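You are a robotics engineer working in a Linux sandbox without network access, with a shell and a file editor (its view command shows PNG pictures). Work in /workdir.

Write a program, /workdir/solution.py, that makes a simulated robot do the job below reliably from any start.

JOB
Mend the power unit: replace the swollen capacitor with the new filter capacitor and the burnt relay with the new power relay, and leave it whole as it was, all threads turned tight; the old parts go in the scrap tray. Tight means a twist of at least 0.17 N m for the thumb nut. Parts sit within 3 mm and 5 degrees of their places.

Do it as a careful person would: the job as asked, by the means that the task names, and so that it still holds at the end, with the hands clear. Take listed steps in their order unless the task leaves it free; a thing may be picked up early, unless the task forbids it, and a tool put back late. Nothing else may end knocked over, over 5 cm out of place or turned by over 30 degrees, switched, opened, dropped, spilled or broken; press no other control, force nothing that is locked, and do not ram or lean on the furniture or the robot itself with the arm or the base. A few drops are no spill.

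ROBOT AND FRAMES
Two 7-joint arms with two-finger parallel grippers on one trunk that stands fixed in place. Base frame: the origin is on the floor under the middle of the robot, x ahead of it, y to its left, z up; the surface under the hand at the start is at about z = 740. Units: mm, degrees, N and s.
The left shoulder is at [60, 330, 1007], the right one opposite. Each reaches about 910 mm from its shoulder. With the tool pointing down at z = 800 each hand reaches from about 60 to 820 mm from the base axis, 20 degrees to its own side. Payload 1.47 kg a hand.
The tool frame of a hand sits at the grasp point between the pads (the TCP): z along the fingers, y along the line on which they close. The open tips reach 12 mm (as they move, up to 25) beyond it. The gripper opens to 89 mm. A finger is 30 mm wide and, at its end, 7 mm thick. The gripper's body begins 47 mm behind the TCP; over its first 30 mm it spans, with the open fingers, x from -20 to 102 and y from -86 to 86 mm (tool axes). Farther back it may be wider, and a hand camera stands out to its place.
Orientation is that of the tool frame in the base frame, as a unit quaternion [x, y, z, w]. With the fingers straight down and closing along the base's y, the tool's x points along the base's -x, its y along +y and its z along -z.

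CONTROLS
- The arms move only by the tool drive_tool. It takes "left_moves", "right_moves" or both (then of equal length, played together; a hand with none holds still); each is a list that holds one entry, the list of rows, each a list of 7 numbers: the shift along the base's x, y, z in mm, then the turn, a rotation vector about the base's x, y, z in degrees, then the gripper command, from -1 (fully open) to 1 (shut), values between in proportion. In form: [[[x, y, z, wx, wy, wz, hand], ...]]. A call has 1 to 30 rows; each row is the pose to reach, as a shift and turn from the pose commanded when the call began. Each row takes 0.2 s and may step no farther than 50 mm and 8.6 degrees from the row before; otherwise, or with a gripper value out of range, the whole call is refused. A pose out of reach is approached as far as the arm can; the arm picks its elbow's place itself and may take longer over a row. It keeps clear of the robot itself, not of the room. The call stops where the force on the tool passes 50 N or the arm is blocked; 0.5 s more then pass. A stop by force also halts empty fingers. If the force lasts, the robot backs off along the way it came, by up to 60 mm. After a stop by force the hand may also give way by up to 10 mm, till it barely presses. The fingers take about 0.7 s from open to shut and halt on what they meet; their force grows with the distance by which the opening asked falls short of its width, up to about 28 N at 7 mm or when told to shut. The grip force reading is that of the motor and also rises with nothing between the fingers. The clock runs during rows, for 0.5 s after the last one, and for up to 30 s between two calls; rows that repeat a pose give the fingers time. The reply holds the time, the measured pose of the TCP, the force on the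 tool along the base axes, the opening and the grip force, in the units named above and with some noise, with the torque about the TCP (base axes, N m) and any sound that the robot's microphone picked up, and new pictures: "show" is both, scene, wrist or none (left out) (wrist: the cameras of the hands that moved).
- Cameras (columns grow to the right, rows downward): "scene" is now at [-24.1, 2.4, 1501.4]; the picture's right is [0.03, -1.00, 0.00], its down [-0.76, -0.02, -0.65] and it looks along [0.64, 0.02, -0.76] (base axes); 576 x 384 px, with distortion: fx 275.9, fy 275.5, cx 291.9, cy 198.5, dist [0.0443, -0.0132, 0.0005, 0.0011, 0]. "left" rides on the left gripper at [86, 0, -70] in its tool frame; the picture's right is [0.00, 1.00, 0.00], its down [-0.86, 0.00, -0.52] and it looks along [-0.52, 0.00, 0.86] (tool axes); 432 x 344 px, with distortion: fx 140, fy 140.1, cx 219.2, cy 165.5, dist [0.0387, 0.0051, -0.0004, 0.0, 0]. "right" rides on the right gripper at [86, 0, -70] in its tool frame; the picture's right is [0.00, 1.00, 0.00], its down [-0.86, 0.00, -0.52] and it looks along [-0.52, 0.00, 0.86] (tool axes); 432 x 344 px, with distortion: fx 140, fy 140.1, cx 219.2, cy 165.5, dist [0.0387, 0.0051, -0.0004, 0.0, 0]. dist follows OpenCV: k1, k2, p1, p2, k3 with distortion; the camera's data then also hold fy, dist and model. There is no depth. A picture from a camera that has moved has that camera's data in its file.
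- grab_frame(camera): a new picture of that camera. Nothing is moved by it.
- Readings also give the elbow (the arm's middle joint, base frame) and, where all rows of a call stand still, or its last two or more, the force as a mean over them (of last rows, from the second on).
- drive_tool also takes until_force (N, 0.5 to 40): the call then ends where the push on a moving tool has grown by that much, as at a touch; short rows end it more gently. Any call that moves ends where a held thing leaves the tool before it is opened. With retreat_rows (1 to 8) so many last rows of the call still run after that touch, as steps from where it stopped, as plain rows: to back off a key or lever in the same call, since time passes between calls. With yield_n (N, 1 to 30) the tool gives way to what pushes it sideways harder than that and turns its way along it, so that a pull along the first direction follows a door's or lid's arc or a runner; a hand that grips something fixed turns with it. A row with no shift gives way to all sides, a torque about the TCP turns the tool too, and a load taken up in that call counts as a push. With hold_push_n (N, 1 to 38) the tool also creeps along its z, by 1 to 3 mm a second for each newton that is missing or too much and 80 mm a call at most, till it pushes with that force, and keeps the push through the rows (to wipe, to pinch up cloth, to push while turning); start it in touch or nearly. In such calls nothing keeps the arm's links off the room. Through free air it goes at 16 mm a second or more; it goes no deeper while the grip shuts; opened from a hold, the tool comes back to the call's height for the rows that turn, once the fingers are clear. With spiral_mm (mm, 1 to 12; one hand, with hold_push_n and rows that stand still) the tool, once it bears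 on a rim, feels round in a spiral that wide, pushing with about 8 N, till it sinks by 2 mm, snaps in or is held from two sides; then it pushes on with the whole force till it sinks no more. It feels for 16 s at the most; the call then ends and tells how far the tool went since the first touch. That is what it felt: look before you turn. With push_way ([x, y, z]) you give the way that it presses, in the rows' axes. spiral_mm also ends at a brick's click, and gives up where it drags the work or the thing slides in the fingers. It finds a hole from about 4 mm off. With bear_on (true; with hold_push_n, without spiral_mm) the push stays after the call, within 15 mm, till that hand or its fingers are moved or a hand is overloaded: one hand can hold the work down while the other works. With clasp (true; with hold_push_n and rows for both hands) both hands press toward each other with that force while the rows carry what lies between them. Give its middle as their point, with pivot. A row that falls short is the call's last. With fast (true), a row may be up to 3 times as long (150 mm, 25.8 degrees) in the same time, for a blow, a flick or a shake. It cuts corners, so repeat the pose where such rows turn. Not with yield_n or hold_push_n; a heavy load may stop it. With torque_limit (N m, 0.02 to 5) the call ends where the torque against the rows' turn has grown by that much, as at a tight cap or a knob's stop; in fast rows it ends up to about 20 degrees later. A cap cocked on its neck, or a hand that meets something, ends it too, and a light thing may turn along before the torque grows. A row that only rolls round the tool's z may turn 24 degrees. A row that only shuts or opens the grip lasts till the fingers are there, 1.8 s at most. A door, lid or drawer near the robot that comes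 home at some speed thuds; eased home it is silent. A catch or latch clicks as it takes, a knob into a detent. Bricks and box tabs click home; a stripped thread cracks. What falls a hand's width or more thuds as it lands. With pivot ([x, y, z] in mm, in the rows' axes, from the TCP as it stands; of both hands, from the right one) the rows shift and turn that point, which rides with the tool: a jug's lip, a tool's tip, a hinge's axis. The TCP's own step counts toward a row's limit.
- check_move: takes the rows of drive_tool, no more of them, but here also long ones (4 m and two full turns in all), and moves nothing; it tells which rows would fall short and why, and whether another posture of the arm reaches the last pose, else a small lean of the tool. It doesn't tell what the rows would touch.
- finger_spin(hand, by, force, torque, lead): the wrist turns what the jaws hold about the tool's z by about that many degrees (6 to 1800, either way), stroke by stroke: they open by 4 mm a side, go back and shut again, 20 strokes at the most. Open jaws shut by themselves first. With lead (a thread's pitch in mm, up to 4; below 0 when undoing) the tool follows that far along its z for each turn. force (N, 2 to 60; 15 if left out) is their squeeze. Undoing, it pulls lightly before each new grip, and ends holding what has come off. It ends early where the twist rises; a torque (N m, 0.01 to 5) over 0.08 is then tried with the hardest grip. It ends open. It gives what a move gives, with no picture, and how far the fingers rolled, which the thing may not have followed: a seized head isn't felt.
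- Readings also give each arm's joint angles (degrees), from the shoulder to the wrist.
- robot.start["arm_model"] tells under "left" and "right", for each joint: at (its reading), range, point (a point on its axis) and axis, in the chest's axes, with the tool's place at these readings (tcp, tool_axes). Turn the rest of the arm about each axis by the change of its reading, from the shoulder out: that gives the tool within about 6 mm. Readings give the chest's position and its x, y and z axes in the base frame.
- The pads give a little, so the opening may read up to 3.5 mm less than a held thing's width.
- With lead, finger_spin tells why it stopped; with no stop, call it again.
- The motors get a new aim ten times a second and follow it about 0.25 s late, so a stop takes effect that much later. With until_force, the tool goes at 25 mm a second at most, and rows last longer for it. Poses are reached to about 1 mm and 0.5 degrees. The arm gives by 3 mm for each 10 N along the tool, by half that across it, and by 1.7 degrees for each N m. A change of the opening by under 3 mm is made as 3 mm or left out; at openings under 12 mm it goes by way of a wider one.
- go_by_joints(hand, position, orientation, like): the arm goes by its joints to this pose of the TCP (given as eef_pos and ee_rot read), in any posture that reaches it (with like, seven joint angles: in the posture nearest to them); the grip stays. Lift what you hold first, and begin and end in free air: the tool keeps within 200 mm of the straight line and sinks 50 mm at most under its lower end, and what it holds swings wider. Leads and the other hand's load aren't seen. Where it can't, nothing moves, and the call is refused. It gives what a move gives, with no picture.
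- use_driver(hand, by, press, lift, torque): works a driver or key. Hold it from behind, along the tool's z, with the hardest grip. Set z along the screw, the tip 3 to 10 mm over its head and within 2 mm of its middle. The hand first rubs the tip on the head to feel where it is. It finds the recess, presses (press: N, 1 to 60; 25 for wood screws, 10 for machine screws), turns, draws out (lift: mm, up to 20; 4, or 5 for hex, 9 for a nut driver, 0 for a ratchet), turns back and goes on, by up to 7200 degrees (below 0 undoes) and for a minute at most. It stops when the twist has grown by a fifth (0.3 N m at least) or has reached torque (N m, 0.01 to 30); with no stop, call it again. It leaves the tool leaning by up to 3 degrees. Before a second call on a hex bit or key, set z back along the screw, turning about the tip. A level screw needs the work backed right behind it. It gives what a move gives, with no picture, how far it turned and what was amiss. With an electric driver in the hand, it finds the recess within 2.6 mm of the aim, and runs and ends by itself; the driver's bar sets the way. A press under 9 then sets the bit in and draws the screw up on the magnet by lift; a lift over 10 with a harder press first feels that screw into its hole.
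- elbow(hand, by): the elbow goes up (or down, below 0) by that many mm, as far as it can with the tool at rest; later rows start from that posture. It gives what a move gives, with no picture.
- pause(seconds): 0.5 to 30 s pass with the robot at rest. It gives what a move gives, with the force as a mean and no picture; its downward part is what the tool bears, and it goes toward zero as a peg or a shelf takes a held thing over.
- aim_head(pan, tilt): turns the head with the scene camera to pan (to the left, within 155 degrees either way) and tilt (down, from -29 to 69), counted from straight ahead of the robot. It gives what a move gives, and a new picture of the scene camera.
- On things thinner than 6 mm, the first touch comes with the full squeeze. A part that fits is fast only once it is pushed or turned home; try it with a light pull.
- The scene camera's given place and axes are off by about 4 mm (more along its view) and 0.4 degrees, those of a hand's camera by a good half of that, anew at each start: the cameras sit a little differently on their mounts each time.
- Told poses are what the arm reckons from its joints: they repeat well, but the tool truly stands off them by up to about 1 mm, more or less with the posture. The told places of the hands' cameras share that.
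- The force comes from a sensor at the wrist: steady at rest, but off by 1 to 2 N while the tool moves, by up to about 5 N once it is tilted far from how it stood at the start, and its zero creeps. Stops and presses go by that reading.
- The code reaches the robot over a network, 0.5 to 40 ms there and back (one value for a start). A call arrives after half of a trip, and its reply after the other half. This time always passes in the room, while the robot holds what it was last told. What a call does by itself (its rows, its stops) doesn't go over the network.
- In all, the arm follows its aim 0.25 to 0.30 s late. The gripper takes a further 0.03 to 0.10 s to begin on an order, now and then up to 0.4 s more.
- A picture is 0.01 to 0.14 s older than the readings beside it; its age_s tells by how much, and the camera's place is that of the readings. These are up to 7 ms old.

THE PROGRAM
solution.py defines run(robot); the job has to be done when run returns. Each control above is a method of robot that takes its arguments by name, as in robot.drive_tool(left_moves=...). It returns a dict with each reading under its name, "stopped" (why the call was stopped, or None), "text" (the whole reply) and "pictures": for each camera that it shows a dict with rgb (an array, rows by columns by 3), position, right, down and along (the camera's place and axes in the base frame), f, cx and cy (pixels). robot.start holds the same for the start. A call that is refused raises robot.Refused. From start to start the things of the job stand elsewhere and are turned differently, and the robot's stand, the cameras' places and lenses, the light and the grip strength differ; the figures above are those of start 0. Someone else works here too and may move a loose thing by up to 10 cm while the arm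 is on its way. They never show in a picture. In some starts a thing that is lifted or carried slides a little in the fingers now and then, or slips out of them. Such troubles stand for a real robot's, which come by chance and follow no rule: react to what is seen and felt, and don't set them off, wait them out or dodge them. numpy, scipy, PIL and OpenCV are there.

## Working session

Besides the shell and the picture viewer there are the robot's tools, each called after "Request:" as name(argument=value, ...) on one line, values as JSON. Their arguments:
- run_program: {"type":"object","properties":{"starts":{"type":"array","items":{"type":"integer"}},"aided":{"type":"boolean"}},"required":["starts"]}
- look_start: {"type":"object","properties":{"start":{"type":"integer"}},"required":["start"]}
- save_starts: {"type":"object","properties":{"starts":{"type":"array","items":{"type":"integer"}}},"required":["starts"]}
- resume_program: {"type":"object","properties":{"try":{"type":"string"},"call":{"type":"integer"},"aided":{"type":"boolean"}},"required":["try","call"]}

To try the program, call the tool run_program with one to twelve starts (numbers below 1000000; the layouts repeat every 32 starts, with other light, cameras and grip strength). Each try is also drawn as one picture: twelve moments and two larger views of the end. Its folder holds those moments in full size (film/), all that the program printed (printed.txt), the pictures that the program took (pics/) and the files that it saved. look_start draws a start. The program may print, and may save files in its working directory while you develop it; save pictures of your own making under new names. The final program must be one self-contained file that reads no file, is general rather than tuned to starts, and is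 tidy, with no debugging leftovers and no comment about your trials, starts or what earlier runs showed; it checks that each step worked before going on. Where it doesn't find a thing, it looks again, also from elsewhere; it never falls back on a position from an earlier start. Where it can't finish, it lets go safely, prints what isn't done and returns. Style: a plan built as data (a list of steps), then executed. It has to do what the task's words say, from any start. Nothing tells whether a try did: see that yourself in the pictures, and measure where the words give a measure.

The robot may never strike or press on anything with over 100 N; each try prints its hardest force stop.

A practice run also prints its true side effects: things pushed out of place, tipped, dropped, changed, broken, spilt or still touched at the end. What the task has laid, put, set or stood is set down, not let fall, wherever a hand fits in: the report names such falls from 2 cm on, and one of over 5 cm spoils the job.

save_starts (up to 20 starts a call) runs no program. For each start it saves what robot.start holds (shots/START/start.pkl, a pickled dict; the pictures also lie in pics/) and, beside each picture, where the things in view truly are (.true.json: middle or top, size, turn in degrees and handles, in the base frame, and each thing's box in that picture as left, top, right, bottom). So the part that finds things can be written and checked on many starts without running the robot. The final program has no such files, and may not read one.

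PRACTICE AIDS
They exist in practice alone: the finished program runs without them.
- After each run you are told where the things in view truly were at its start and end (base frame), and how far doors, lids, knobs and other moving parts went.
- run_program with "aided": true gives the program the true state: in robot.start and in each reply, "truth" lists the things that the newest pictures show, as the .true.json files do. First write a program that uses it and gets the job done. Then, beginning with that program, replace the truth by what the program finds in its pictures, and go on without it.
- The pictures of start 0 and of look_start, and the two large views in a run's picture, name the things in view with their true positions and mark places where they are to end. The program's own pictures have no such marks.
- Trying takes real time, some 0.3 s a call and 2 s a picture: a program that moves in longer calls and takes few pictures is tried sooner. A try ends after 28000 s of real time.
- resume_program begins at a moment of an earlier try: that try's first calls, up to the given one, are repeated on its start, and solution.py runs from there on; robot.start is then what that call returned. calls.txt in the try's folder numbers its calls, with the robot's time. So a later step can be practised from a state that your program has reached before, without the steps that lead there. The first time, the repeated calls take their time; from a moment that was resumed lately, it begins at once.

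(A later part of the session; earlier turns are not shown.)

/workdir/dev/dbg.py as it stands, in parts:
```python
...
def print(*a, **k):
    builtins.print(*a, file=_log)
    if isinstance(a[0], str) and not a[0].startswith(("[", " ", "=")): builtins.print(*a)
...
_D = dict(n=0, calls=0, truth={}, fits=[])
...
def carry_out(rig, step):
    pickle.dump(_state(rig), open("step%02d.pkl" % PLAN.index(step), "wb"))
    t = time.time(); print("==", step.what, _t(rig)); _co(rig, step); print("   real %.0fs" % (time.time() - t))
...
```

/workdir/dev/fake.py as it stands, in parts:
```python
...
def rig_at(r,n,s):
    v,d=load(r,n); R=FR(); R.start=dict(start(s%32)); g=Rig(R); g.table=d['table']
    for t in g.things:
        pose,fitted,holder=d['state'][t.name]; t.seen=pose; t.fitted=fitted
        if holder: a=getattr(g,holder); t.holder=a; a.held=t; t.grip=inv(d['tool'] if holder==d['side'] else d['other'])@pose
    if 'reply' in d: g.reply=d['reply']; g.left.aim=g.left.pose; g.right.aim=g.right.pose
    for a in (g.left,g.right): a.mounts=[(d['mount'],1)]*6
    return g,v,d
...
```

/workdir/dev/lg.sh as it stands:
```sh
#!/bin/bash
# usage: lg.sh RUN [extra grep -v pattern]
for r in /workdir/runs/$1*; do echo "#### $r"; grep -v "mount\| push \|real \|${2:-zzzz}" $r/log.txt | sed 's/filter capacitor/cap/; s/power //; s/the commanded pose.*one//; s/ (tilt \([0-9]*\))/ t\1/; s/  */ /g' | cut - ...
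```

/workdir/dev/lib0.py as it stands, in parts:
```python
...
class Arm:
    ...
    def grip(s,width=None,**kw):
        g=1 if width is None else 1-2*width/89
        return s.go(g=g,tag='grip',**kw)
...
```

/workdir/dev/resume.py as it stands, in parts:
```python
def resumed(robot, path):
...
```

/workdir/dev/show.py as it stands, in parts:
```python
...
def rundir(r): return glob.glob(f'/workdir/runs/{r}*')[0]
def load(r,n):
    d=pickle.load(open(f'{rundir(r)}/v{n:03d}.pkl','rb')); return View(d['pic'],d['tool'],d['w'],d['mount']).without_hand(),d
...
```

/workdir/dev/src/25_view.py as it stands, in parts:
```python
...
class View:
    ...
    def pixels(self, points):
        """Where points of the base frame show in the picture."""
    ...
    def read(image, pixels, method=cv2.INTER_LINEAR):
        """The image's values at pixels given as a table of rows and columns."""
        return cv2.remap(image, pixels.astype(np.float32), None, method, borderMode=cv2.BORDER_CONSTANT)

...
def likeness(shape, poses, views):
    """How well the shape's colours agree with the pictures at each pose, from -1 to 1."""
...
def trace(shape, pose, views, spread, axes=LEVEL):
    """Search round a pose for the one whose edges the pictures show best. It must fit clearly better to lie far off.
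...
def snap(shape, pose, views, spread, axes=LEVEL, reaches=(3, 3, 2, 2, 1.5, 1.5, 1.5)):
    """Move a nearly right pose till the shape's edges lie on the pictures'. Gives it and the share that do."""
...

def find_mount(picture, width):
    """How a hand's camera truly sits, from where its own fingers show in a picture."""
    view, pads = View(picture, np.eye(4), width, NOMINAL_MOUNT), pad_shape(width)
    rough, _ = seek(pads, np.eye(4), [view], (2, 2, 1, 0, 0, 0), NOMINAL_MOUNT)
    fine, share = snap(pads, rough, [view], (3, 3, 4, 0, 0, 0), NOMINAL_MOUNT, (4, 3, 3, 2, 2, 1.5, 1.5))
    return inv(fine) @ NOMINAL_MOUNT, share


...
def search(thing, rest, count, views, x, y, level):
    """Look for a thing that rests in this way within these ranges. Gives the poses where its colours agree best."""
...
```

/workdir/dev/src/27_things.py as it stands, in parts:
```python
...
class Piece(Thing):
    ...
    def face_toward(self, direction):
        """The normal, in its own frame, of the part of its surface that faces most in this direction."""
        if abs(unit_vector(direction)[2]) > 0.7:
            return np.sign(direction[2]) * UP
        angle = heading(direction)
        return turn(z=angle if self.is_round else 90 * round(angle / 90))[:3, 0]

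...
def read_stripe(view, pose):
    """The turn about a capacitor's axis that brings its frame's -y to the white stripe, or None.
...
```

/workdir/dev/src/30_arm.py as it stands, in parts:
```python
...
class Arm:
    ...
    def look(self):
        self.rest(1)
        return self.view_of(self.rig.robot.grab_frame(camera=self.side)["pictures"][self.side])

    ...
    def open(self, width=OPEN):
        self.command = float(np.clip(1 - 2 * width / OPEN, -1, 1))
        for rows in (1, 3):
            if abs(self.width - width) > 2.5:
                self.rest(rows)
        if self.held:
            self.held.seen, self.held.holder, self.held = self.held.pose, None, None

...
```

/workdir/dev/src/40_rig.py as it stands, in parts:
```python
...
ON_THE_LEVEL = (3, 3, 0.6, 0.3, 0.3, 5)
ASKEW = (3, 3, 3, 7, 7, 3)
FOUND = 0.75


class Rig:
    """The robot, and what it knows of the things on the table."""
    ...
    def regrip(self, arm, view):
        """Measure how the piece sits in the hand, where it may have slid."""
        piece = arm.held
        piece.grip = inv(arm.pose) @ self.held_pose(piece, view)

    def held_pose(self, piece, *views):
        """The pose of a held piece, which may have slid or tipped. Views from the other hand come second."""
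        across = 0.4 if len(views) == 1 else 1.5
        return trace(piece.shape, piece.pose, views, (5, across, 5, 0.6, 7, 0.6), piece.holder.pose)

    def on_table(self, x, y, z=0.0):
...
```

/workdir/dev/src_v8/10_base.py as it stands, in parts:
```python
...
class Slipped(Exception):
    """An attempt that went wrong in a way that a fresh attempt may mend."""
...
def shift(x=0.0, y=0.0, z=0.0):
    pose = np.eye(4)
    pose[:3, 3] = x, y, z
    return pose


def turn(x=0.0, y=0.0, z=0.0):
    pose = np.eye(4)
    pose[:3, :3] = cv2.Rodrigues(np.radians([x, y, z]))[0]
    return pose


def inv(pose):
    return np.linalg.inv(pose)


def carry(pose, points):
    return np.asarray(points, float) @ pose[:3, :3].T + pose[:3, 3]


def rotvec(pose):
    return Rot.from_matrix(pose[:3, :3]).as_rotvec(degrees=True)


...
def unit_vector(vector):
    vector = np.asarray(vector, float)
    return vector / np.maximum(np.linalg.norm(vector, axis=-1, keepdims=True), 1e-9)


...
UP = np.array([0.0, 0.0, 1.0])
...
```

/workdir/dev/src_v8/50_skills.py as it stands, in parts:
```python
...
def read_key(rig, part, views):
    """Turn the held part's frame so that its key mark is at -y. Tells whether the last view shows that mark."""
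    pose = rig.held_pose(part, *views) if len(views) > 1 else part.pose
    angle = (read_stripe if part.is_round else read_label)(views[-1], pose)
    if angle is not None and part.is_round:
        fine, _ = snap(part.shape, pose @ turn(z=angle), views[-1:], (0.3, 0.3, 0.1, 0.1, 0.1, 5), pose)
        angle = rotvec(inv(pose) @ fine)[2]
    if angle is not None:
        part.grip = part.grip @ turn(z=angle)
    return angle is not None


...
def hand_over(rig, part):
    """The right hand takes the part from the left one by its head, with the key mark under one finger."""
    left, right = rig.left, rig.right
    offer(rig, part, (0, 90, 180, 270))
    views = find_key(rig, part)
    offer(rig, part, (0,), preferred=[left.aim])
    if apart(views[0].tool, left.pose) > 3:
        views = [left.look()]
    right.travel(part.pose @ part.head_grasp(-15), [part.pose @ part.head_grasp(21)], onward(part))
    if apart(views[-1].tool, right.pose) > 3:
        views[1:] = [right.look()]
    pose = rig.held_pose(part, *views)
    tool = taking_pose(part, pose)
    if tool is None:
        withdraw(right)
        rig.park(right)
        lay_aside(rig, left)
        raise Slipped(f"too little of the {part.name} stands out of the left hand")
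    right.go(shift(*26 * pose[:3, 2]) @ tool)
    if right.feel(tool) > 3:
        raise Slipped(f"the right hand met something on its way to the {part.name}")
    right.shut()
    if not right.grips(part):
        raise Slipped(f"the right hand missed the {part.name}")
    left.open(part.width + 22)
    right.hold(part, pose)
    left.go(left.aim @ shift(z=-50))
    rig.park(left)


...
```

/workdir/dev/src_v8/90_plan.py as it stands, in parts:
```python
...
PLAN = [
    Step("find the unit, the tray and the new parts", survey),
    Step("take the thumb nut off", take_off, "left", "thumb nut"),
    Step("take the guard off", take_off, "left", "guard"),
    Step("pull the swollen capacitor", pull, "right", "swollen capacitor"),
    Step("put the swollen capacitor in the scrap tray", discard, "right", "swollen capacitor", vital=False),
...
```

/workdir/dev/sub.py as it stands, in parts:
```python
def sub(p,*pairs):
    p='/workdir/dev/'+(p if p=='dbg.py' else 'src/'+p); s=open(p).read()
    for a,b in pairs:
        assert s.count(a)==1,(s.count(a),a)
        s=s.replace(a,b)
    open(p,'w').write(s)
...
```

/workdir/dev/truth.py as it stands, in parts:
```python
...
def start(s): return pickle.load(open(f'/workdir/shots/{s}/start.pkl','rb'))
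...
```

```bash
cd /workdir/dev; cat > sw.py <<'E'
from show import *
import multiprocessing as mp, os
class R0: start=dict(start(0))
def cases():
    out=[]
    for d in sorted(glob.glob('/workdir/runs/0[34]*')):
        r=os.path.basename(d)
        for f in sorted(glob.glob(d+'/v[0-9][0-9][0-9].pkl')):
            x=pickle.load(open(f,'rb'))
            if 'state' not in x or 'mount' not in x: continue
            for name in('filter capacitor','power relay'):
                pose,fit,h=x['state'][name]
                if h==x['side']: out.append((r,int(f[-7:-4]),name))
    return out
def one(a):
    r,n,name=a; v,d=load(r,n); g=Rig(R0); p=g.pieces[name]; ax=d['tool']; P=d['state'][name][0]; t=d['truth'].get(name)
    Q=trace(p.shape,P,[v],(5,.4,5,.6,7,.6),ax)
    def sc(Q): return likeness(p.shape,Q,[v])[0], snap(p.shape,Q,[v],(.3,.3,.3,.3,.3,.3),ax,(1.5,))[1]
    piv=ax@shift(z=12); best=None
    S=np.array([piv@shift(x,0,z)@turn(y=k)@inv(piv)@P for k in range(-180,180,15) if abs(k)>25 for x in(-12,-6,0,6,12) for z in (-6,0,6,12)])
    L=likeness(p.shape,S,[v]); W=trace(p.shape,S[L.argmax()],[v],(5,.4,5,.6,7,.6),ax)
    e=lambda Q: t and np.linalg.norm(carry(Q,(0,0,(p.length-p.pins)/2))-t['centre']) or -1
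    return (r,n,name[-5:],d['side'],*sc(Q),e(Q),*sc(W),e(W),(rotvec(W@inv(Q))@ax[:3,:3])[1])
if __name__=='__main__':
    C=cases(); R=mp.Pool(2).map(one,C); pickle.dump(R,open('sw.pkl','wb')); print(len(R))
    R.sort(key=lambda a:a[4]+a[5]-a[7]-a[8])
    for a in R[:22]+R[-2:]: print('%s %d %s %s | like %.2f share %.2f err %.0f | like %.2f share %.2f err %.0f turn %.0f'%a)
E
OMP_NUM_THREADS=1 python3 sw.py
```

```text
188
043_start225 12 citor left | like -0.28 share 0.10 err 21 | like 0.49 share 0.60 err 14 turn 76
043_start225 19 citor left | like -0.58 share 0.25 err 19 | like 0.23 share 0.50 err 9 turn 63
037_start246 26 relay right | like 0.86 share 0.53 err 1 | like 0.83 share 0.95 err 14 turn -37
037_start245 28 relay right | like 0.87 share 0.56 err 1 | like 0.82 share 0.95 err 14 turn -35
043_start231 22 relay right | like 0.87 share 0.56 err 0 | like 0.84 share 0.89 err 12 turn -31
030_start4 24 relay right | like 0.91 share 0.39 err 1 | like 0.89 share 0.65 err 1 turn 46
043_start228 22 relay right | like 0.87 share 0.56 err 1 | like 0.90 share 0.76 err 6 turn -42
043_start233 41 relay right | like 0.88 share 0.53 err 1 | like 0.92 share 0.69 err 8 turn -43
037_start237 27 relay right | like 0.90 share 0.65 err 3 | like 0.90 share 0.77 err 6 turn -40
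033_start123 32 relay right | like 0.88 share 0.55 err -1 | like 0.80 share 0.70 err -1 turn 40
033_start121 25 relay right | like 0.88 share 0.48 err -1 | like 0.82 share 0.59 err -1 turn 44
043_start224 29 relay right | like 0.88 share 0.52 err 1 | like 0.92 share 0.52 err 8 turn -50
043_start226 25 relay right | like 0.88 share 0.69 err 1 | like 0.87 share 0.74 err 8 turn 28
033_start112 21 relay left | like 0.57 share 0.78 err -1 | like 0.57 share 0.81 err -1 turn -0
043_start234 26 relay right | like 0.89 share 0.46 err 1 | like 0.76 share 0.61 err 6 turn -67
033_start112 23 relay right | like 0.88 share 0.54 err -1 | like 0.90 share 0.51 err -1 turn -50
043_start230 23 relay right | like 0.88 share 0.55 err 1 | like 0.85 share 0.54 err 2 turn 43
033_start123 11 citor left | like 0.64 share 0.95 err -1 | like 0.68 share 0.87 err -1 turn 28
037_start229 23 relay right | like 0.87 share 0.54 err 1 | like 0.88 share 0.47 err 5 turn -45
043_start236 22 relay right | like 0.89 share 0.58 err 1 | like 0.88 share 0.51 err 10 turn 26
043_start238 26 relay right | like 0.87 share 0.55 err 1 | like 0.86 share 0.49 err 7 turn 27
037_start227 26 relay right | like 0.89 share 0.51 err 1 | like 0.85 share 0.47 err 2 turn 25
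037_start227 10 citor left | like 0.57 share 0.89 err 1 | like 0.36 share 0.12 err 27 turn -180
037_start235 12 citor left | like 0.35 share 0.84 err 1 | like -0.13 share 0.29 err 25 turn -70
```

```bash
cd /workdir/dev; python3 - <<'E'
import pickle
R=pickle.load(open('sw.pkl','rb'))
for key in (lambda a:a[4], lambda a:a[5], lambda a:a[4]-a[7]):
    R.sort(key=key)
    for a in R[:9]: print('%s %d %s %s | like %.2f share %.2f err %.0f | like %.2f share %.2f err %.0f turn %.0f'%a)
    print()
E
```

```text
043_start225 19 citor left | like -0.58 share 0.25 err 19 | like 0.23 share 0.50 err 9 turn 63
043_start225 12 citor left | like -0.28 share 0.10 err 21 | like 0.49 share 0.60 err 14 turn 76
043_start234 10 citor left | like -0.11 share 0.77 err 1 | like 0.07 share 0.14 err 18 turn 33
037_start235 14 citor right | like -0.11 share 0.70 err 1 | like -0.20 share 0.68 err 11 turn -29
037_start235 32 citor right | like -0.11 share 0.63 err 0 | like -0.21 share 0.63 err 10 turn -23
037_start235 20 citor right | like -0.10 share 0.69 err 1 | like -0.23 share 0.26 err 20 turn -23
037_start235 44 citor right | like -0.10 share 0.62 err 1 | like -0.21 share 0.56 err 13 turn -24
037_start237 12 citor left | like -0.09 share 0.68 err 1 | like 0.07 share 0.38 err 13 turn 30
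037_start246 17 citor right | like -0.04 share 0.77 err 1 | like -0.15 share 0.45 err 11 turn 22

043_start225 12 citor left | like -0.28 share 0.10 err 21 | like 0.49 share 0.60 err 14 turn 76
043_start225 19 citor left | like -0.58 share 0.25 err 19 | like 0.23 share 0.50 err 9 turn 63
030_start4 24 relay right | like 0.91 share 0.39 err 1 | like 0.89 share 0.65 err 1 turn 46
037_start227 20 relay left | like 0.73 share 0.40 err 1 | like 0.43 share 0.16 err 8 turn -30
043_start234 26 relay right | like 0.89 share 0.46 err 1 | like 0.76 share 0.61 err 6 turn -67
033_start121 25 relay right | like 0.88 share 0.48 err -1 | like 0.82 share 0.59 err -1 turn 44
033_start123 29 relay left | like 0.76 share 0.49 err -1 | like 0.49 share 0.29 err -1 turn -23
033_start123 30 relay left | like 0.60 share 0.49 err -1 | like 0.59 share 0.26 err -1 turn -30
043_start233 18 citor left | like 0.76 share 0.50 err 3 | like 0.72 share 0.35 err 10 turn -176

043_start225 19 citor left | like -0.58 share 0.25 err 19 | like 0.23 share 0.50 err 9 turn 63
043_start225 12 citor left | like -0.28 share 0.10 err 21 | like 0.49 share 0.60 err 14 turn 76
031_start9 10 citor left | like 0.10 share 0.87 err 1 | like 0.35 share 0.39 err 12 turn 44
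043_start234 10 citor left | like -0.11 share 0.77 err 1 | like 0.07 share 0.14 err 18 turn 33
037_start237 12 citor left | like -0.09 share 0.68 err 1 | like 0.07 share 0.38 err 13 turn 30
037_start235 29 citor left | like 0.33 share 0.87 err 1 | like 0.49 share 0.38 err 7 turn 43
043_start231 11 citor left | like 0.36 share 0.87 err 1 | like 0.48 share 0.53 err 10 turn 45
031_start15 10 citor left | like 0.40 share 0.93 err 0 | like 0.47 share 0.36 err 6 turn 44
037_start253 11 citor left | like 0.51 share 0.95 err 0 | like 0.57 share 0.36 err 6 turn 44
```

```bash
cd /workdir/dev; cp -r src src_v9; cat sub.py; cat > /tmp/e.py <<'E'
from sub import *
sub('40_rig.py',
('''        """Measure how the piece sits in the hand, where it may have slid."""
        piece = arm.held
        piece.grip = inv(arm.pose) @ self.held_pose(piece, view)
''','''        """Measure how the piece sits in the hand, where it may have slid. A part held by one end may even swing."""
        piece = arm.held
        piece.grip = inv(arm.pose) @ self.held_pose(piece, view)
        if not piece.is_new or arm is not self.left:
            return
        centred = shift(*-carry(piece.grip, piece.shape.middle)) @ piece.grip
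        swings = np.array([arm.pose @ shift(x, 0, z) @ turn(y=angle) @ centred
                           for angle in range(30, 331, 15) for x in range(-24, 25, 6) for z in range(6, 43, 6)])
        best = swings[np.argsort(-likeness(piece.shape, swings, [view]))[:12:3]]
        swung = max((trace(piece.shape, pose, [view], IN_HAND, arm.pose) for pose in best),
                    key=lambda pose: agreement(piece.shape, pose, view))
        if agreement(piece.shape, swung, view) > agreement(piece.shape, piece.pose, view) + 0.35:
            piece.grip, piece.purpose = inv(arm.pose) @ swung, "move"
            piece.up = piece.face_toward(-piece.grip[2, :3])
            raise Slipped(f"the {piece.name} has swung round between the fingers")
'''),
('''        across = 0.4 if len(views) == 1 else 1.5
        return trace(piece.shape, piece.pose, views, (5, across, 5, 0.6, 7, 0.6), piece.holder.pose)
''','''        spread = IN_HAND + (0, 1.1 * (len(views) > 1), 0, 0, 0, 0)
        return trace(piece.shape, piece.pose, views, spread, piece.holder.pose)
'''),
('''ASKEW = (3, 3, 3, 7, 7, 3)
''','''ASKEW = (3, 3, 3, 7, 7, 3)
IN_HAND = np.array([5, 0.4, 5, 0.6, 7, 0.6])
'''))
sub('25_view.py',
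('''def find_mount(''','''def agreement(shape, pose, view):
    """How well the shape's colours and edges together agree with the picture, up to 2."""
    return likeness(shape, pose, [view])[0] + snap(shape, pose, [view], [0.3] * 6, reaches=[1.5])[1]


def find_mount('''))
sub('50_skills.py',
('''        part.grip = part.grip @ turn(z=angle)
''','''        part.grip, part.up = part.grip @ turn(z=angle), carry(turn(z=-angle), part.up)
'''),
('''        views = [left.look()]
    right.travel''','''        views = [left.look()]
        rig.regrip(left, views[0])
    right.travel'''))
E
PYTHONPATH=. python3 /tmp/e.py; cat > sw2.py <<'E'
from fake import *
import multiprocessing as mp, os, time
from sw import cases
def one(a):
    r,n,name=a; g,v,d=rig_at(r,n,int(r.split('start')[1])); p=g.pieces[name]; t=d['truth'].get(name)
    if d['side']!='left': return None
    import vis
    sc=[]; ag=vis.agreement
    def ag2(*a): s=ag(*a); sc.append(s); return s
    vis.agreement=ag2; t0=time.process_time()
    try: g.regrip(g.left,v); res=''
    except Slipped as e: res='SWUNG up %s'%p.up
    vis.agreement=ag
    return (r,n,name[-5:],sc[-1],sc[-2],t and np.linalg.norm(carry(p.pose,(0,0,(p.length-p.pins)/2))-t['centre']) or -1,np.degrees(np.arccos(p.pose[2,2])),t and t['tilt'],time.process_time()-t0,res)
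if __name__=='__main__':
    R=[x for x in mp.Pool(2).map(one,cases()) if x]; print(len(R)); R.sort(key=lambda a:a[3]-a[4])
    for a in R[:8]: print('%s %d %s | %.2f vs %.2f err %.0f tilt %.0f/%s %.1fs %s'%a)
E
OMP_NUM_THREADS=1 python3 sw2.py
```

```text
def sub(p,*pairs):
    p='/workdir/dev/'+(p if p=='dbg.py' else 'src/'+p); s=open(p).read()
    for a,b in pairs:
        assert s.count(a)==1,(s.count(a),a)
        s=s.replace(a,b)
    open(p,'w').write(s)
def between(p,a,b,new):
    p='/workdir/dev/'+(p if p=='dbg.py' else 'src/'+p); s=open(p).read(); i=s.index(a); j=s.index(b,i) if b else len(s)
    open(p,'w').write(s[:i]+new+s[j:])
132
043_start225 12 citor | -0.18 vs 1.38 err 4 tilt 152/150 0.3s SWUNG up [-0. -0. -1.]
043_start225 19 citor | -0.33 vs 0.99 err 10 tilt 31/147 0.3s SWUNG up [0. 0. 1.]
033_start123 11 citor | 1.60 vs 1.63 err -1 tilt 90/None 0.3s 
043_start233 18 citor | 1.27 vs 1.29 err 3 tilt 178/179 0.3s 
033_start121 19 relay | 1.49 vs 1.51 err -1 tilt 93/None 0.2s 
037_start253 31 relay | 1.89 vs 1.89 err 2 tilt 176/180 0.2s 
037_start235 11 citor | 1.40 vs 1.39 err 0 tilt 91/90 0.3s 
037_start235 17 citor | 1.00 vs 0.97 err 1 tilt 91/90 0.3s 
```

```bash
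cd /workdir/dev; cat > /tmp/e.py <<'E'
from sub import *
sub('40_rig.py',
('''        if not piece.is_new or arm is not self.left:
            return
        centred = shift(*-carry(piece.grip, piece.shape.middle)) @ piece.grip
        swings = np.array([arm.pose @ shift(x, 0, z) @ turn(y=angle) @ centred
                           for angle in range(30, 331, 15) for x in range(-24, 25, 6) for z in range(6, 43, 6)])
''','''        if not (piece.is_new and piece.purpose == "use" and arm is self.left):
            return
        pin_end = shift(*-carry(piece.grip, 5 * UP)) @ piece.grip
        swings = np.array([arm.pose @ shift(x, 0, z) @ turn(y=angle) @ pin_end
                           for angle in range(30, 331, 15) for x in range(-18, 19, 4) for z in range(4, 29, 4)])
'''))
E
PYTHONPATH=. python3 /tmp/e.py; sed -i "s/if d\['side'\]!='left': return None/if d['side']!='left' or 'full' in d and d['full']['more'][name]['purpose']!='use': return None\n    p.purpose='use'/" sw2.py; OMP_NUM_THREADS=1 python3 sw2.py; cat > x7.py <<'E'

def _run(robot):
    rig = resumed(robot, "043_start225/v011.pkl"); part = rig.pieces["filter capacitor"]; arm = rig.left
    rig.overview = resumed(robot, "043_start225/step05.pkl").overview; _D.update(calls=126, n=11)
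    rig.regrip(arm, arm.look())
    carry_out(rig, PLAN[5])
E
cd ..; dev/build.sh dev/dbg.py dev/resume.py dev/x7.py
```

```text
122
043_start225 12 citor | -0.18 vs 1.38 err 3 tilt 152/150 0.3s SWUNG up [-0. -0. -1.]
043_start225 19 citor | -0.33 vs 0.83 err 16 tilt 42/147 0.3s SWUNG up [0. 0. 1.]
043_start232 20 relay | 1.43 vs 1.49 err 1 tilt 58/58 0.2s 
037_start235 18 citor | 1.05 vs 1.05 err 1 tilt 54/54 0.3s 
033_start123 11 citor | 1.60 vs 1.59 err -1 tilt 90/None 0.3s 
037_start235 17 citor | 1.00 vs 0.98 err 1 tilt 91/90 0.2s 
043_start233 14 citor | 1.00 vs 0.95 err 1 tilt 91/90 0.3s 
043_start238 11 citor | 1.20 vs 1.15 err 1 tilt 91/90 0.3s 
```

Request:
resume_program(try="043_start225", call=126, aided=true)

```text
start 225: the program ran to its end; ended at 569 s after 218 calls; force stops 0; side effects: none; picture: runs/045_start225/film.png
truly, at the start (base frame, mm): vented guard middle [665.0, 82.0, 795.0], turned -90.0 degrees; filter capacitor middle [530.0, 141.0, 755.0], turned -57.0 degrees; power relay middle [673.0, 276.0, 753.0], turned 155.0 degrees; thumb nut middle [665.0, 82.0, 829.0], turned -90.0 degrees; burnt relay middle [634.0, 82.0, 788.0], turned -90.0 degrees; psu scrap top [690.0, -87.0, 744.0], turned -6.0 degrees; spares holder middle [631.0, 371.0, 747.0], turned -82.0 degrees; scrap tray middle [690.0, -87.0, 751.0], turned -6.0 degrees; power unit middle [665.0, 130.0, 785.0], turned -90.0 degrees; microfibre cloth middle [623.0, -462.0, 853.0], its own corners [[530.0, -365.0, 853.0], [524.0, -550.0, 853.0], [710.0, -557.0, 853.0], [716.0, -372.0, 853.0]], 100% lying open
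truly, at the end (base frame, mm): vented guard middle [526.0, -45.0, 768.0], turned -90.0 degrees; filter capacitor middle [694.0, 80.0, 791.0], turned -91.0 degrees; power relay middle [673.0, 276.0, 753.0], turned 155.0 degrees; thumb nut middle [511.0, 30.0, 746.0], turned -133.0 degrees; swollen capacitor middle [664.0, -83.0, 759.0], turned -95.0 degrees; burnt relay middle [632.0, 81.0, 788.0], turned -91.0 degrees; psu scrap top [690.0, -87.0, 744.0], turned -6.0 degrees; power unit middle [664.0, 129.0, 785.0], turned -91.0 degrees; scrap tray middle [690.0, -87.0, 751.0], turned -6.0 degrees; leaflet middle [945.0, 121.0, 873.0], turned -95.0 degrees; spares holder middle [631.0, 371.0, 747.0], turned -82.0 degrees
truly, parts that move: socket clamp turns from 0 (shut) to 105 (open) degrees: -0 at the start, -0 to -0 on the way, -0 at the end; eraser drawer slides from 0 (shut) to 72 (open) mm: 0 at the start, 0 to 0 on the way, 0 at the end
plug in the filter capacitor: the filter capacitor slipped out of the left hand
plug in the filter capacitor: the filter capacitor slipped out of the left hand
plug in the filter capacitor: the filter capacitor's key mark can't be made out
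```

```bash
cd /workdir; dev/lg.sh 045_start225 | cut -c1-150
```

```text
#### /workdir/runs/045_start225
[128 262s] v12 held cap moved [-0.4 -0. -0. ] [-0. -0.6 0. ] ERR [-0.8 0.9 0.8] yaw -100.8 t90
== plug in the cap [128 262s]
[129 270s] drive_tool {} stopped in row 21 (left hand): the held thing left the tool; z 831.8 w 0.0
plug in the cap: the filter capacitor slipped out of the left hand
[136 279s] v13 spot cap at [538.9 78.3 754.9] yaw 81.9 tilt 90 ERR [-0.1 1.3 -0.1] yaw 89.9 t90 [1.75, 1.75, 1.6] 1.2s
[139 282s] v14 spot cap at [537.8 78.2 754.9] yaw 82.6 tilt 90 ERR [-1.2 1.2 -0.1] yaw 90.6 t90 [1.75, 1.74, 1.74] 1.4s
 traced at [538.2 78.3 754.5] yaw 82.7 tilt 91 ERR [-0.8 1.3 -0.5] yaw 90.7 t90
[143 287s] v15 spot cap at [538.5 78.3 754.5] yaw 82.4 tilt 91 ERR [-0.5 1.3 -0.5] yaw 90.4 t90 [1.54, 1.54, 1.54] 2.5s
 traced at [538.5 78.1 754. ] yaw 82.4 tilt 92 ERR [-0.5 1.1 -1. ] yaw 90.4 t90
[147 295s] shut left 29.5 grip 28.1 [ 0.1 -0.4 0.7]
[148 297s] drive_tool {} stopped in row 3 (left hand): the held thing left the tool; z 793.3 w 0.0
plug in the cap: the filter capacitor slipped out of the left hand
[155 305s] v16 spot cap at [534.9 81.7 754.7] yaw 82.8 tilt 90 ERR [-1.1 0.7 -0.3] yaw 90.8 t90 [1.66, 1.66, 1.56] 1.2s
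[158 308s] v17 spot cap at [534.5 81.7 754.7] yaw 82.3 tilt 90 ERR [-1.5 0.7 -0.3] yaw 90.3 t90 [1.74, 1.74, 1.74] 2.0s
 traced at [534.8 81.6 754.2] yaw 82.2 tilt 91 ERR [-1.2 0.6 -0.8] yaw 90.2 t90
[162 314s] v18 spot cap at [534.9 82. 754.4] yaw 82.3 tilt 90 ERR [-1.1 1. -0.6] yaw 90.3 t90 [1.57, 1.57, 1.56] 2.1s
 traced at [534.9 81.4 753.5] yaw 82.3 tilt 91 ERR [-1.1 0.4 -1.5] yaw 90.3 t90
[166 322s] shut left 30.0 grip 27.9 [-0.1 -0.1 -0.1]
[169 324s] v19 held cap moved [-0.4 -0.1 -0.6] [-0. -0.3 0. ] ERR [ 0.5 -0.7 1.3] yaw 91.2 t90
 pick left ('use', array([ 0.8, -0.7, -97.7]))
[173 331s] v20 held cap moved [-0.5 -0. 0.3] [ 0. -0.1 0.1] ERR [-0.2 -0.6 1.2] yaw 141.0 t54
 key False 0.0
[176 336s] v21 held cap moved [-0.3 0.3 0.4] [0. 0.4 0. ] ERR [-0.5 -0.3 1.5] yaw 140.9 t54
 key False 0.0
[179 341s] v22 held cap moved [ 1. 0.1 -1. ] [-0. -0.5 0. ] ERR [ 0.8 -0.5 0.2] yaw 140.9 t54
 key False 0.0
[187 353s] v23 held cap moved [ 0.6 0.2 -0.5] [-0. -0.3 0.1] ERR [ 0.8 -0.7 0.3] yaw 140.0 t54
 key False 0.0
[190 358s] v24 held cap moved [-0.5 0.3 0.2] [-0. -0.5 0.1] ERR [-0.3 -0.6 1.1] yaw 140.0 t54
 key False 0.0
[193 361s] v25 held cap moved [-0.1 0.3 -0.1] [-0. -0.6 0.1] ERR [ 0.1 -0.7 0.7] yaw 140.0 t54
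 key False 0.0
[196 368s] v26 held cap moved [ 0.2 0.1 -0.3] [-0. -0.4 0.1] ERR [ 0.4 -0.8 0.6] yaw 140.0 t54
 key False 0.0
[199 371s] v27 held cap moved [-0. 0.7 0.1] [-0. 0.1 -0. ] ERR [ 0.1 -0.3 0.9] yaw 140.1 t54
 key False 0.0
[202 378s] v28 held cap moved [ 0.1 0.3 -0.2] [ 0. -0.5 0.1] ERR [ 0.3 -0.7 0.7] yaw 140.0 t55
 key False 0.0
[205 382s] v29 held cap moved [ 0.6 0.3 -0.6] [ 0. -0.6 0. ] ERR [ 0.7 -0.7 0.2] yaw 140.1 t55
 key False 0.0
[208 386s] v30 held cap moved [-1.3 0.4 0.8] [-0. -0.5 0.1] ERR [-1.1 -0.5 1.7] yaw 140.0 t55
 key False 0.0
[214 393s] v31 held cap moved [-0. 0.4 0.1] [0. 0.1 0. ] ERR [ 0.2 -0.5 1. ] yaw 140.0 t55
 key False 0.0
[217 396s] v32 held cap moved [ 0.3 0.2 -0.3] [-0. -0.5 0.1] ERR [ 0.5 -0.7 0.5] yaw 140.0 t55
 key False 0.0
plug in the cap: the filter capacitor's key mark can't be made out
 feel set_down short 15.1
[231 419s] v33 spot cap at [532. 266.2 754.6] yaw 148.6 tilt 90 ERR [-1. 0.2 -0.4] yaw 89.6 t90 [1.68, 1.67, 1.66] 1.1s
 traced at [532.1 266.3 754.5] yaw 148.6 tilt 90 ERR [-0.9 0.3 -0.5] yaw 89.6 t90
[235 422s] v34 spot cap at [531.8 266.2 754.5] yaw 149.6 tilt 90 ERR [-1.2 0.2 -0.5] yaw 90.6 t90 [1.66, 1.66, 1.65] 1.3s
 traced at [532.1 266.1 753.9] yaw 149.4 tilt 90 ERR [-0.9 0.1 -1.1] yaw 90.4 t90
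[239 430s] shut left 29.3 grip 28.1 [-0.3 -0. -0.2]
[242 431s] v35 held cap moved [-1.1 -0. 0.3] [-0. 1.1 0.1] ERR [ 1.3 -0.8 1.2] yaw 90.3 t90
 pick left ('use', array([ -0. , 0.2, -30.6]))
[246 440s] v36 held cap moved [-0.3 -0. 0.2] [-0. -0. 0.] ERR [ 0.2 -0.9 0.7] yaw 111.1 t54
 key False 0.0
[249 445s] v37 held cap moved [-0.3 0.3 0.3] [-0. 0.2 0. ] ERR [-0.1 -0.7 0.9] yaw 111.0 t54
 key False 0.0
[252 449s] v38 held cap moved [ 1. 0. -0.9] [ 0. -0.4 0. ] ERR [ 1.1 -0.9 -0.2] yaw 111.0 t54
 key False 0.0
[259 459s] v39 held cap moved [ 0.5 0. -0.4] [-0. -0.1 0. ] ERR [ 0.7 -0.9 0.1] yaw 111.1 t54
 key False 0.0
[262 464s] v40 held cap moved [-0.1 -0. -0.1] [-0. -0.4 0.1] ERR [ 0.1 -1. 0.6] yaw 111.0 t54
 key False 0.0
[265 467s] v41 held cap moved [-0. -0. -0.2] [ 0. -0.5 0. ] ERR [ 0.1 -1. 0.5] yaw 111.0 t54
 key False 0.0
[268 473s] v42 held cap moved [ 0.3 0. -0.3] [-0. -0.1 0. ] ERR [ 0.5 -0.9 0.4] yaw 111.0 t54
 key False 0.0
[271 477s] v43 held cap moved [-0.6 0.1 0.5] [0. 0.1 0. ] ERR [-0.5 -0.9 1.1] yaw 111.1 t54
 key False 0.0
[277 486s] v44 held cap moved [ 0.2 0. -0.3] [-0. -0.3 0.1] ERR [ 0.4 -0.9 0.4] yaw 111.0 t54
 key False 0.0
[280 491s] v45 held cap moved [ 0.3 0. -0.4] [ 0. -0.4 0. ] ERR [ 0.4 -0.9 0.3] yaw 111.1 t54
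 key False 0.0
[283 494s] v46 held cap moved [-0.7 0.1 0.5] [ 0. -0.2 0. ] ERR [-0.6 -0.9 1.2] yaw 111.1 t54
 key False 0.0
[286 500s] v47 held cap moved [0.1 0.1 0. ] [0. 0.4 0. ] ERR [ 0.3 -0.8 0.6] yaw 111.1 t54
 key False 0.0
[289 504s] v48 held cap moved [ 0.7 0. -0.6] [-0. -0.1 0. ] ERR [ 0.9 -1. 0. ] yaw 111.1 t54
 key True -44.3
[293 508s] v49 held cap moved [-0.2 -0.1 0.1] [ 0. -0.2 0. ] ERR [-0. -1. 0.7] yaw 111.0 t55
[297 513s] shut right 30.0 grip 27.8 [ 1.4 -1.3 -1.2]
 carried in 16 calls: least x over edge 119, top 90
[322 539s] v50 held cap moved [ 0.8 -0. 1. ] [ 0. -0.2 0. ] ERR [0. 0.8 0.8] yaw -0.1 t0
[322 539s] v50 spot unit at [665.4 126.8 784.6] yaw -91.3 tilt 0 ERR [ 1.4 -2.2 -0.4] yaw -0.3 t0 [1.13, 1.13, 1.13] 0.3s
 sockets [0. 0. 0.]
 [325 544s] touch [ 0. 0. 10.] xyh [-0.1 0.2 7.7] rot [ 0.1 -0. 9.9] F [-0. 0.5 0.5] T [-30. 0. -20.] ([695.0, 79.0, 799.0], -81.0, 1)
 [326 547s] sweep -20 -> -4.3 xyh [-0.1 0.2 6.8] rot [ 0.1 -0.2 -4.3] F [-0.1 0.7 1.9] T [-100. -70. 60.] ([694.0, 80.0, 798.0], -95.0, 1)
 [327 549s] sweep 20 -> 3.3 xyh [0. 0.5 6.4] rot [ 0.2 -0.3 3.3] F [-0.5 0.7 2. ] T [-110. -70. -130.] ([694.0, 80.0, 798.0], -88.0, 1)
[340 564s] drive_tool {'heard': 'snap'} None z 820.2 w 30.0
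 [341 566s] let go xyh [-0.3 1.1 -0.5] rot [ 0.5 -1. -0.1] F [ 1.3 1.3 -2.4] T [-70. 0. -10.] ([694.0, 80.0, 791.0], -91.0, 1)
```

```bash
cd /workdir; python3 dev/show.py 045_start225 20:70 21:70 22:70 23:70 24:70 25:70 26:70 27:70 28:70 29:70 30:70 31:70 32:70 46:70 47:70 48:70; cat dev/kb3.py
```

```text
from kb import *
for r,n,ok,ang in cases():
    v,d=load(r,n); pose=pickle.load(open(f'{rundir(r)}/f{n:03d}_filter_.pkl','rb'))[1]
    print(r[:3],r[9:],n,d['side'][0],ok,'%4.0f'%ang,read_stripe(v,pose),end=' | ')
```

View /workdir/v/m.png

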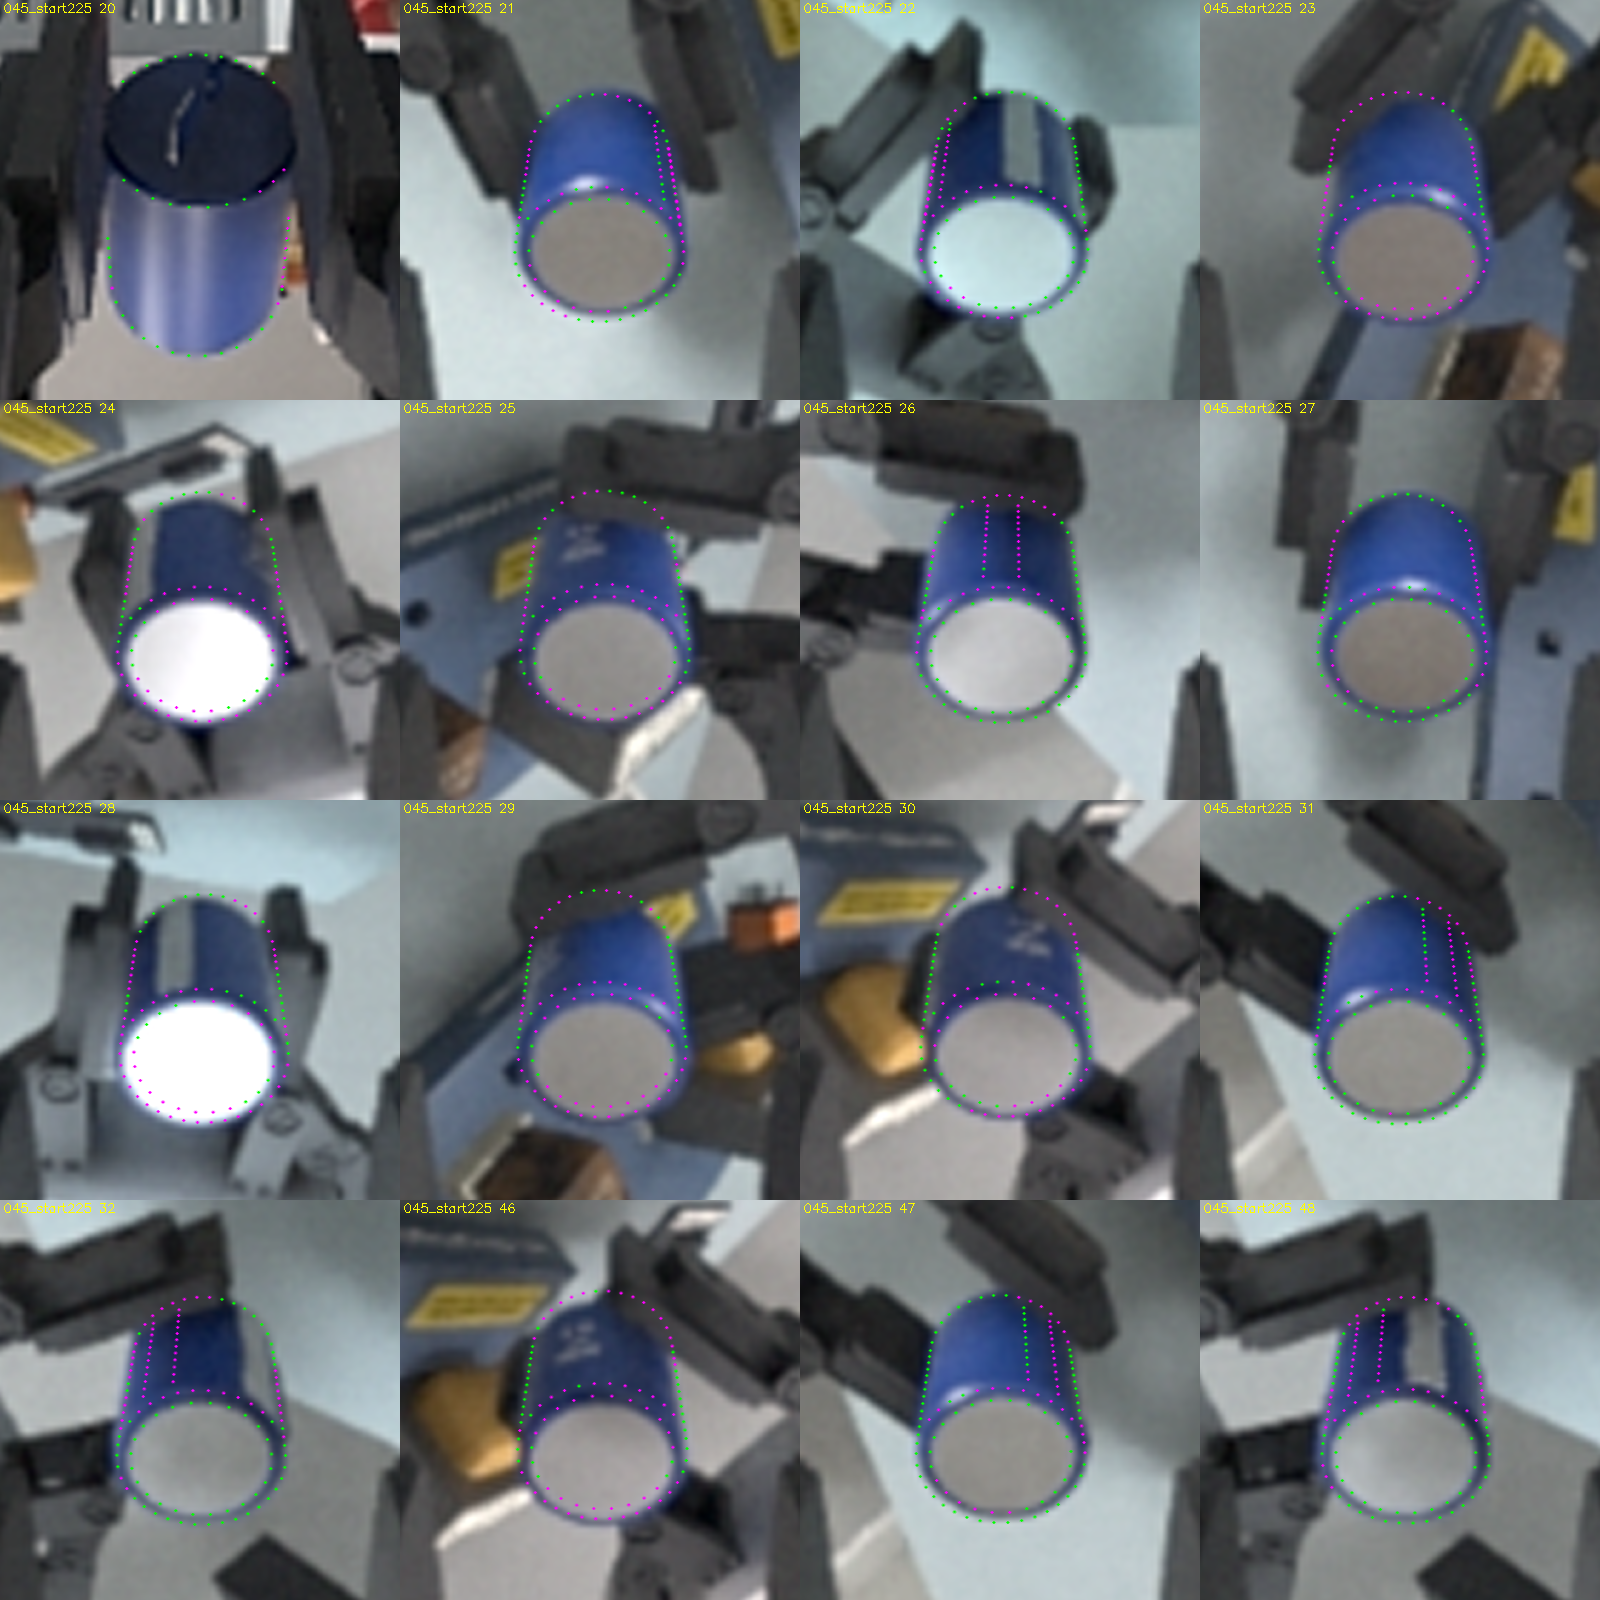

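```bash
cd /workdir/dev; cat > kb4.py <<'E'
from show import *
import os,re
def holds():
    out=[]
    for d in sorted(glob.glob('/workdir/runs/0[34]*')):
        r=os.path.basename(d)
        if not os.path.exists(d+'/log.txt') or r=='043_start225': continue
        cur=[]; last=None
        for l in open(d+'/log.txt'):
            m=re.search(r' v(\d+) held filter',l)
            if m: last=int(m[1])
            elif ' held ' in l: last=None
            if l.startswith('   key') and last:
                cur.append(last)
                if 'True' in l: out.append((r,cur,float(l.split()[-1]))); cur=[]
            if "can't be made" in l and cur: out.append((r,cur,None)); cur=[]
            if 'shut' in l: cur=[]
    return out
def prof(view,pose):
    angles=np.arange(-180.,180,2); outward=np.c_[np.sin(np.radians(angles)),-np.cos(np.radians(angles)),0*angles]
    points=carry(pose,15*outward[:,None]+np.arange(13.,33.)[:,None]*UP)
    facing=np.sum(outward@pose[:3,:3].T*unit_vector(view.eye-points[:,0]),1); px=view.pixels(points)
    return view.read(view.rgb,px),view.read(view.clear,px).mean(1),facing
if __name__=='__main__':
    D=[]
    for r,ns,ang in holds():
        for n in ns:
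            v,d=load(r,n); pose=pickle.load(open(f'{rundir(r)}/f{n:03d}_filter_.pkl','rb'))[1]
            D.append((r,n,d['side'],ang,*prof(v,pose),read_stripe(v,pose)))
    pickle.dump(D,open('kb4.pkl','wb')); print(len(D))
    import matplotlib; matplotlib.use('Agg')
E
python3 kb4.py 2>&1 | tail -2; cat > kb5.py <<'E'
import pickle,numpy as np
D=pickle.load(open('kb4.pkl','rb')); A=np.arange(-180.,180,2)
def ra(v,s): return np.array([np.roll(v,k) for k in s])
for r,n,side,ang,rgb,clear,facing,got in D:
    shown=ra((clear>.7)&(facing>.25),range(-10,11)).all(0); out=[]
    if not shown.any(): continue
    for f in (rgb[...,0],rgb[...,1]):
        pale=np.percentile(np.clip(f/np.maximum(rgb[...,2],.05),0,1),30,axis=1); band=ra(pale,range(-4,5)).min(0)
        st,ge=np.sort([ra(pale,s*np.arange(8,11)).mean(0) for s in(-1,1)],0)
        if not out: k=np.argmax(np.where(shown,2*band-st-ge,-9))
        out.append('%.2f %.2f %.2f'%(band[k],band[k]-st[k],band[k]-ge[k]))
        if len(out)==1: c=2*band[k]-st[k]-ge[k]
    if c>0.15: print(r[:3],r[9:],n,side[0],ang and '%4.0f'%ang,'%4.0f'%A[k],'OK ' if ang is not None and abs((A[k]-ang+180)%360-180)<9 else '-- ',got is not None and 'hit' or '   ',' | '.join(out),'face %.2f'%facing[k])
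E
python3 kb5.py
```

```text
    ^^^^^^^^^^^^^^^^^
ModuleNotFoundError: No module named 'matplotlib'
030 4 11 l  167   98 --      0.75 0.17 0.04 | 0.77 0.12 0.04 face 0.46
030 4 15 r  167  168 OK  hit 0.92 0.48 0.46 | 0.94 0.36 0.34 face 0.47
031 10 14 l   -1   -2 OK  hit 1.00 0.58 0.21 | 0.97 0.42 0.16 face 0.57
031 15 11 l   -0    0 OK  hit 0.98 0.51 0.41 | 0.94 0.38 0.31 face 0.55
031 9 11 l    1    2 OK  hit 1.00 0.41 0.23 | 0.97 0.32 0.19 face 0.51
033 112 11 l -0.0    0 OK  hit 0.89 0.47 0.19 | 0.91 0.37 0.16 face 0.57
033 121 11 l   -2   -2 OK  hit 0.96 0.50 0.20 | 0.94 0.38 0.16 face 0.54
033 123 18 r    8    8 OK  hit 0.94 0.55 0.52 | 0.94 0.39 0.39 face 0.47
037 227 11 l   -1   -2 OK  hit 0.94 0.53 0.21 | 0.94 0.41 0.17 face 0.56
037 229 11 l    1    0 OK  hit 0.95 0.53 0.23 | 0.93 0.39 0.18 face 0.56
037 235 12 l  103  102 OK      0.70 0.18 0.17 | 0.73 0.13 0.12 face 0.53
037 235 18 l  -74  -74 OK      0.68 0.19 0.17 | 0.71 0.13 0.11 face 0.57
037 235 24 l -107 -110 OK      0.71 0.23 0.17 | 0.74 0.16 0.13 face 0.56
037 235 30 l   84   80 OK      0.72 0.21 0.17 | 0.76 0.16 0.13 face 0.54
037 235 36 l -179  178 OK      0.71 0.21 0.16 | 0.74 0.16 0.12 face 0.55
037 235 42 l -114 -118 OK      0.71 0.21 0.15 | 0.75 0.16 0.11 face 0.54
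037 237 16 l    0    0 OK  hit 0.99 0.48 0.25 | 0.95 0.36 0.20 face 0.54
037 242 14 l    1    0 OK  hit 0.95 0.43 0.11 | 0.94 0.33 0.09 face 0.55
037 245 13 l   -0    0 OK  hit 0.98 0.52 0.46 | 0.95 0.39 0.35 face 0.57
037 246 15 l    0    0 OK  hit 1.00 0.36 0.25 | 0.96 0.29 0.20 face 0.56
037 253 12 l   -0    0 OK  hit 0.96 0.53 0.49 | 0.94 0.40 0.38 face 0.54
043 224 12 l   -6   98 --      0.60 0.12 0.04 | 0.67 0.09 0.02 face 0.48
043 224 18 r   -6   -8 OK  hit 0.94 0.63 0.50 | 0.95 0.46 0.38 face 0.46
043 226 11 l   -0   -2 OK  hit 0.99 0.38 0.19 | 0.96 0.29 0.16 face 0.54
043 228 11 l   -0    0 OK  hit 1.00 0.43 0.15 | 0.97 0.33 0.13 face 0.53
043 230 12 l   -0    0 OK  hit 0.98 0.47 0.40 | 0.95 0.34 0.30 face 0.55
043 231 11 l   -0    0 OK  hit 1.00 0.50 0.11 | 0.96 0.38 0.09 face 0.55
043 232 11 l    0    0 OK  hit 0.96 0.51 0.27 | 0.94 0.39 0.21 face 0.58
043 233 30 l    1    0 OK  hit 0.97 0.39 0.17 | 0.95 0.30 0.13 face 0.50
043 234 15 l    2    0 OK  hit 0.95 0.45 0.09 | 0.94 0.35 0.07 face 0.54
043 235 12 l   17  -56 --      0.62 0.12 0.09 | 0.67 0.09 0.07 face 0.44
043 235 13 r   17  -76 --      0.40 0.10 0.10 | 0.54 0.07 0.05 face 0.44
043 235 17 r   17   16 OK  hit 0.85 0.48 0.27 | 0.90 0.37 0.23 face 0.44
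043 236 11 l   -1    0 OK  hit 0.97 0.57 0.44 | 0.96 0.44 0.35 face 0.58
043 238 12 l   -2   -2 OK  hit 0.98 0.54 0.24 | 0.95 0.40 0.19 face 0.51
045 225 20 l None  106 --      0.66 0.12 0.06 | 0.71 0.09 0.05 face 0.49
045 225 22 r None  -72 --      0.76 0.51 0.30 | 0.92 0.45 0.26 face 0.46
045 225 25 r None -164 --      0.55 0.21 0.08 | 0.66 0.16 0.05 face 0.45
045 225 28 r None  -70 --      0.81 0.40 0.37 | 0.91 0.32 0.31 face 0.44
045 225 30 r None -166 --      0.51 0.15 0.08 | 0.64 0.11 0.06 face 0.45
045 225 38 r  -44  -38 OK      0.81 0.46 0.39 | 0.94 0.37 0.36 face 0.43
045 225 46 r  -44 -134 --      0.53 0.13 0.06 | 0.65 0.07 0.04 face 0.44
045 225 48 r  -44  -44 OK  hit 0.89 0.52 0.42 | 0.94 0.42 0.31 face 0.45
```

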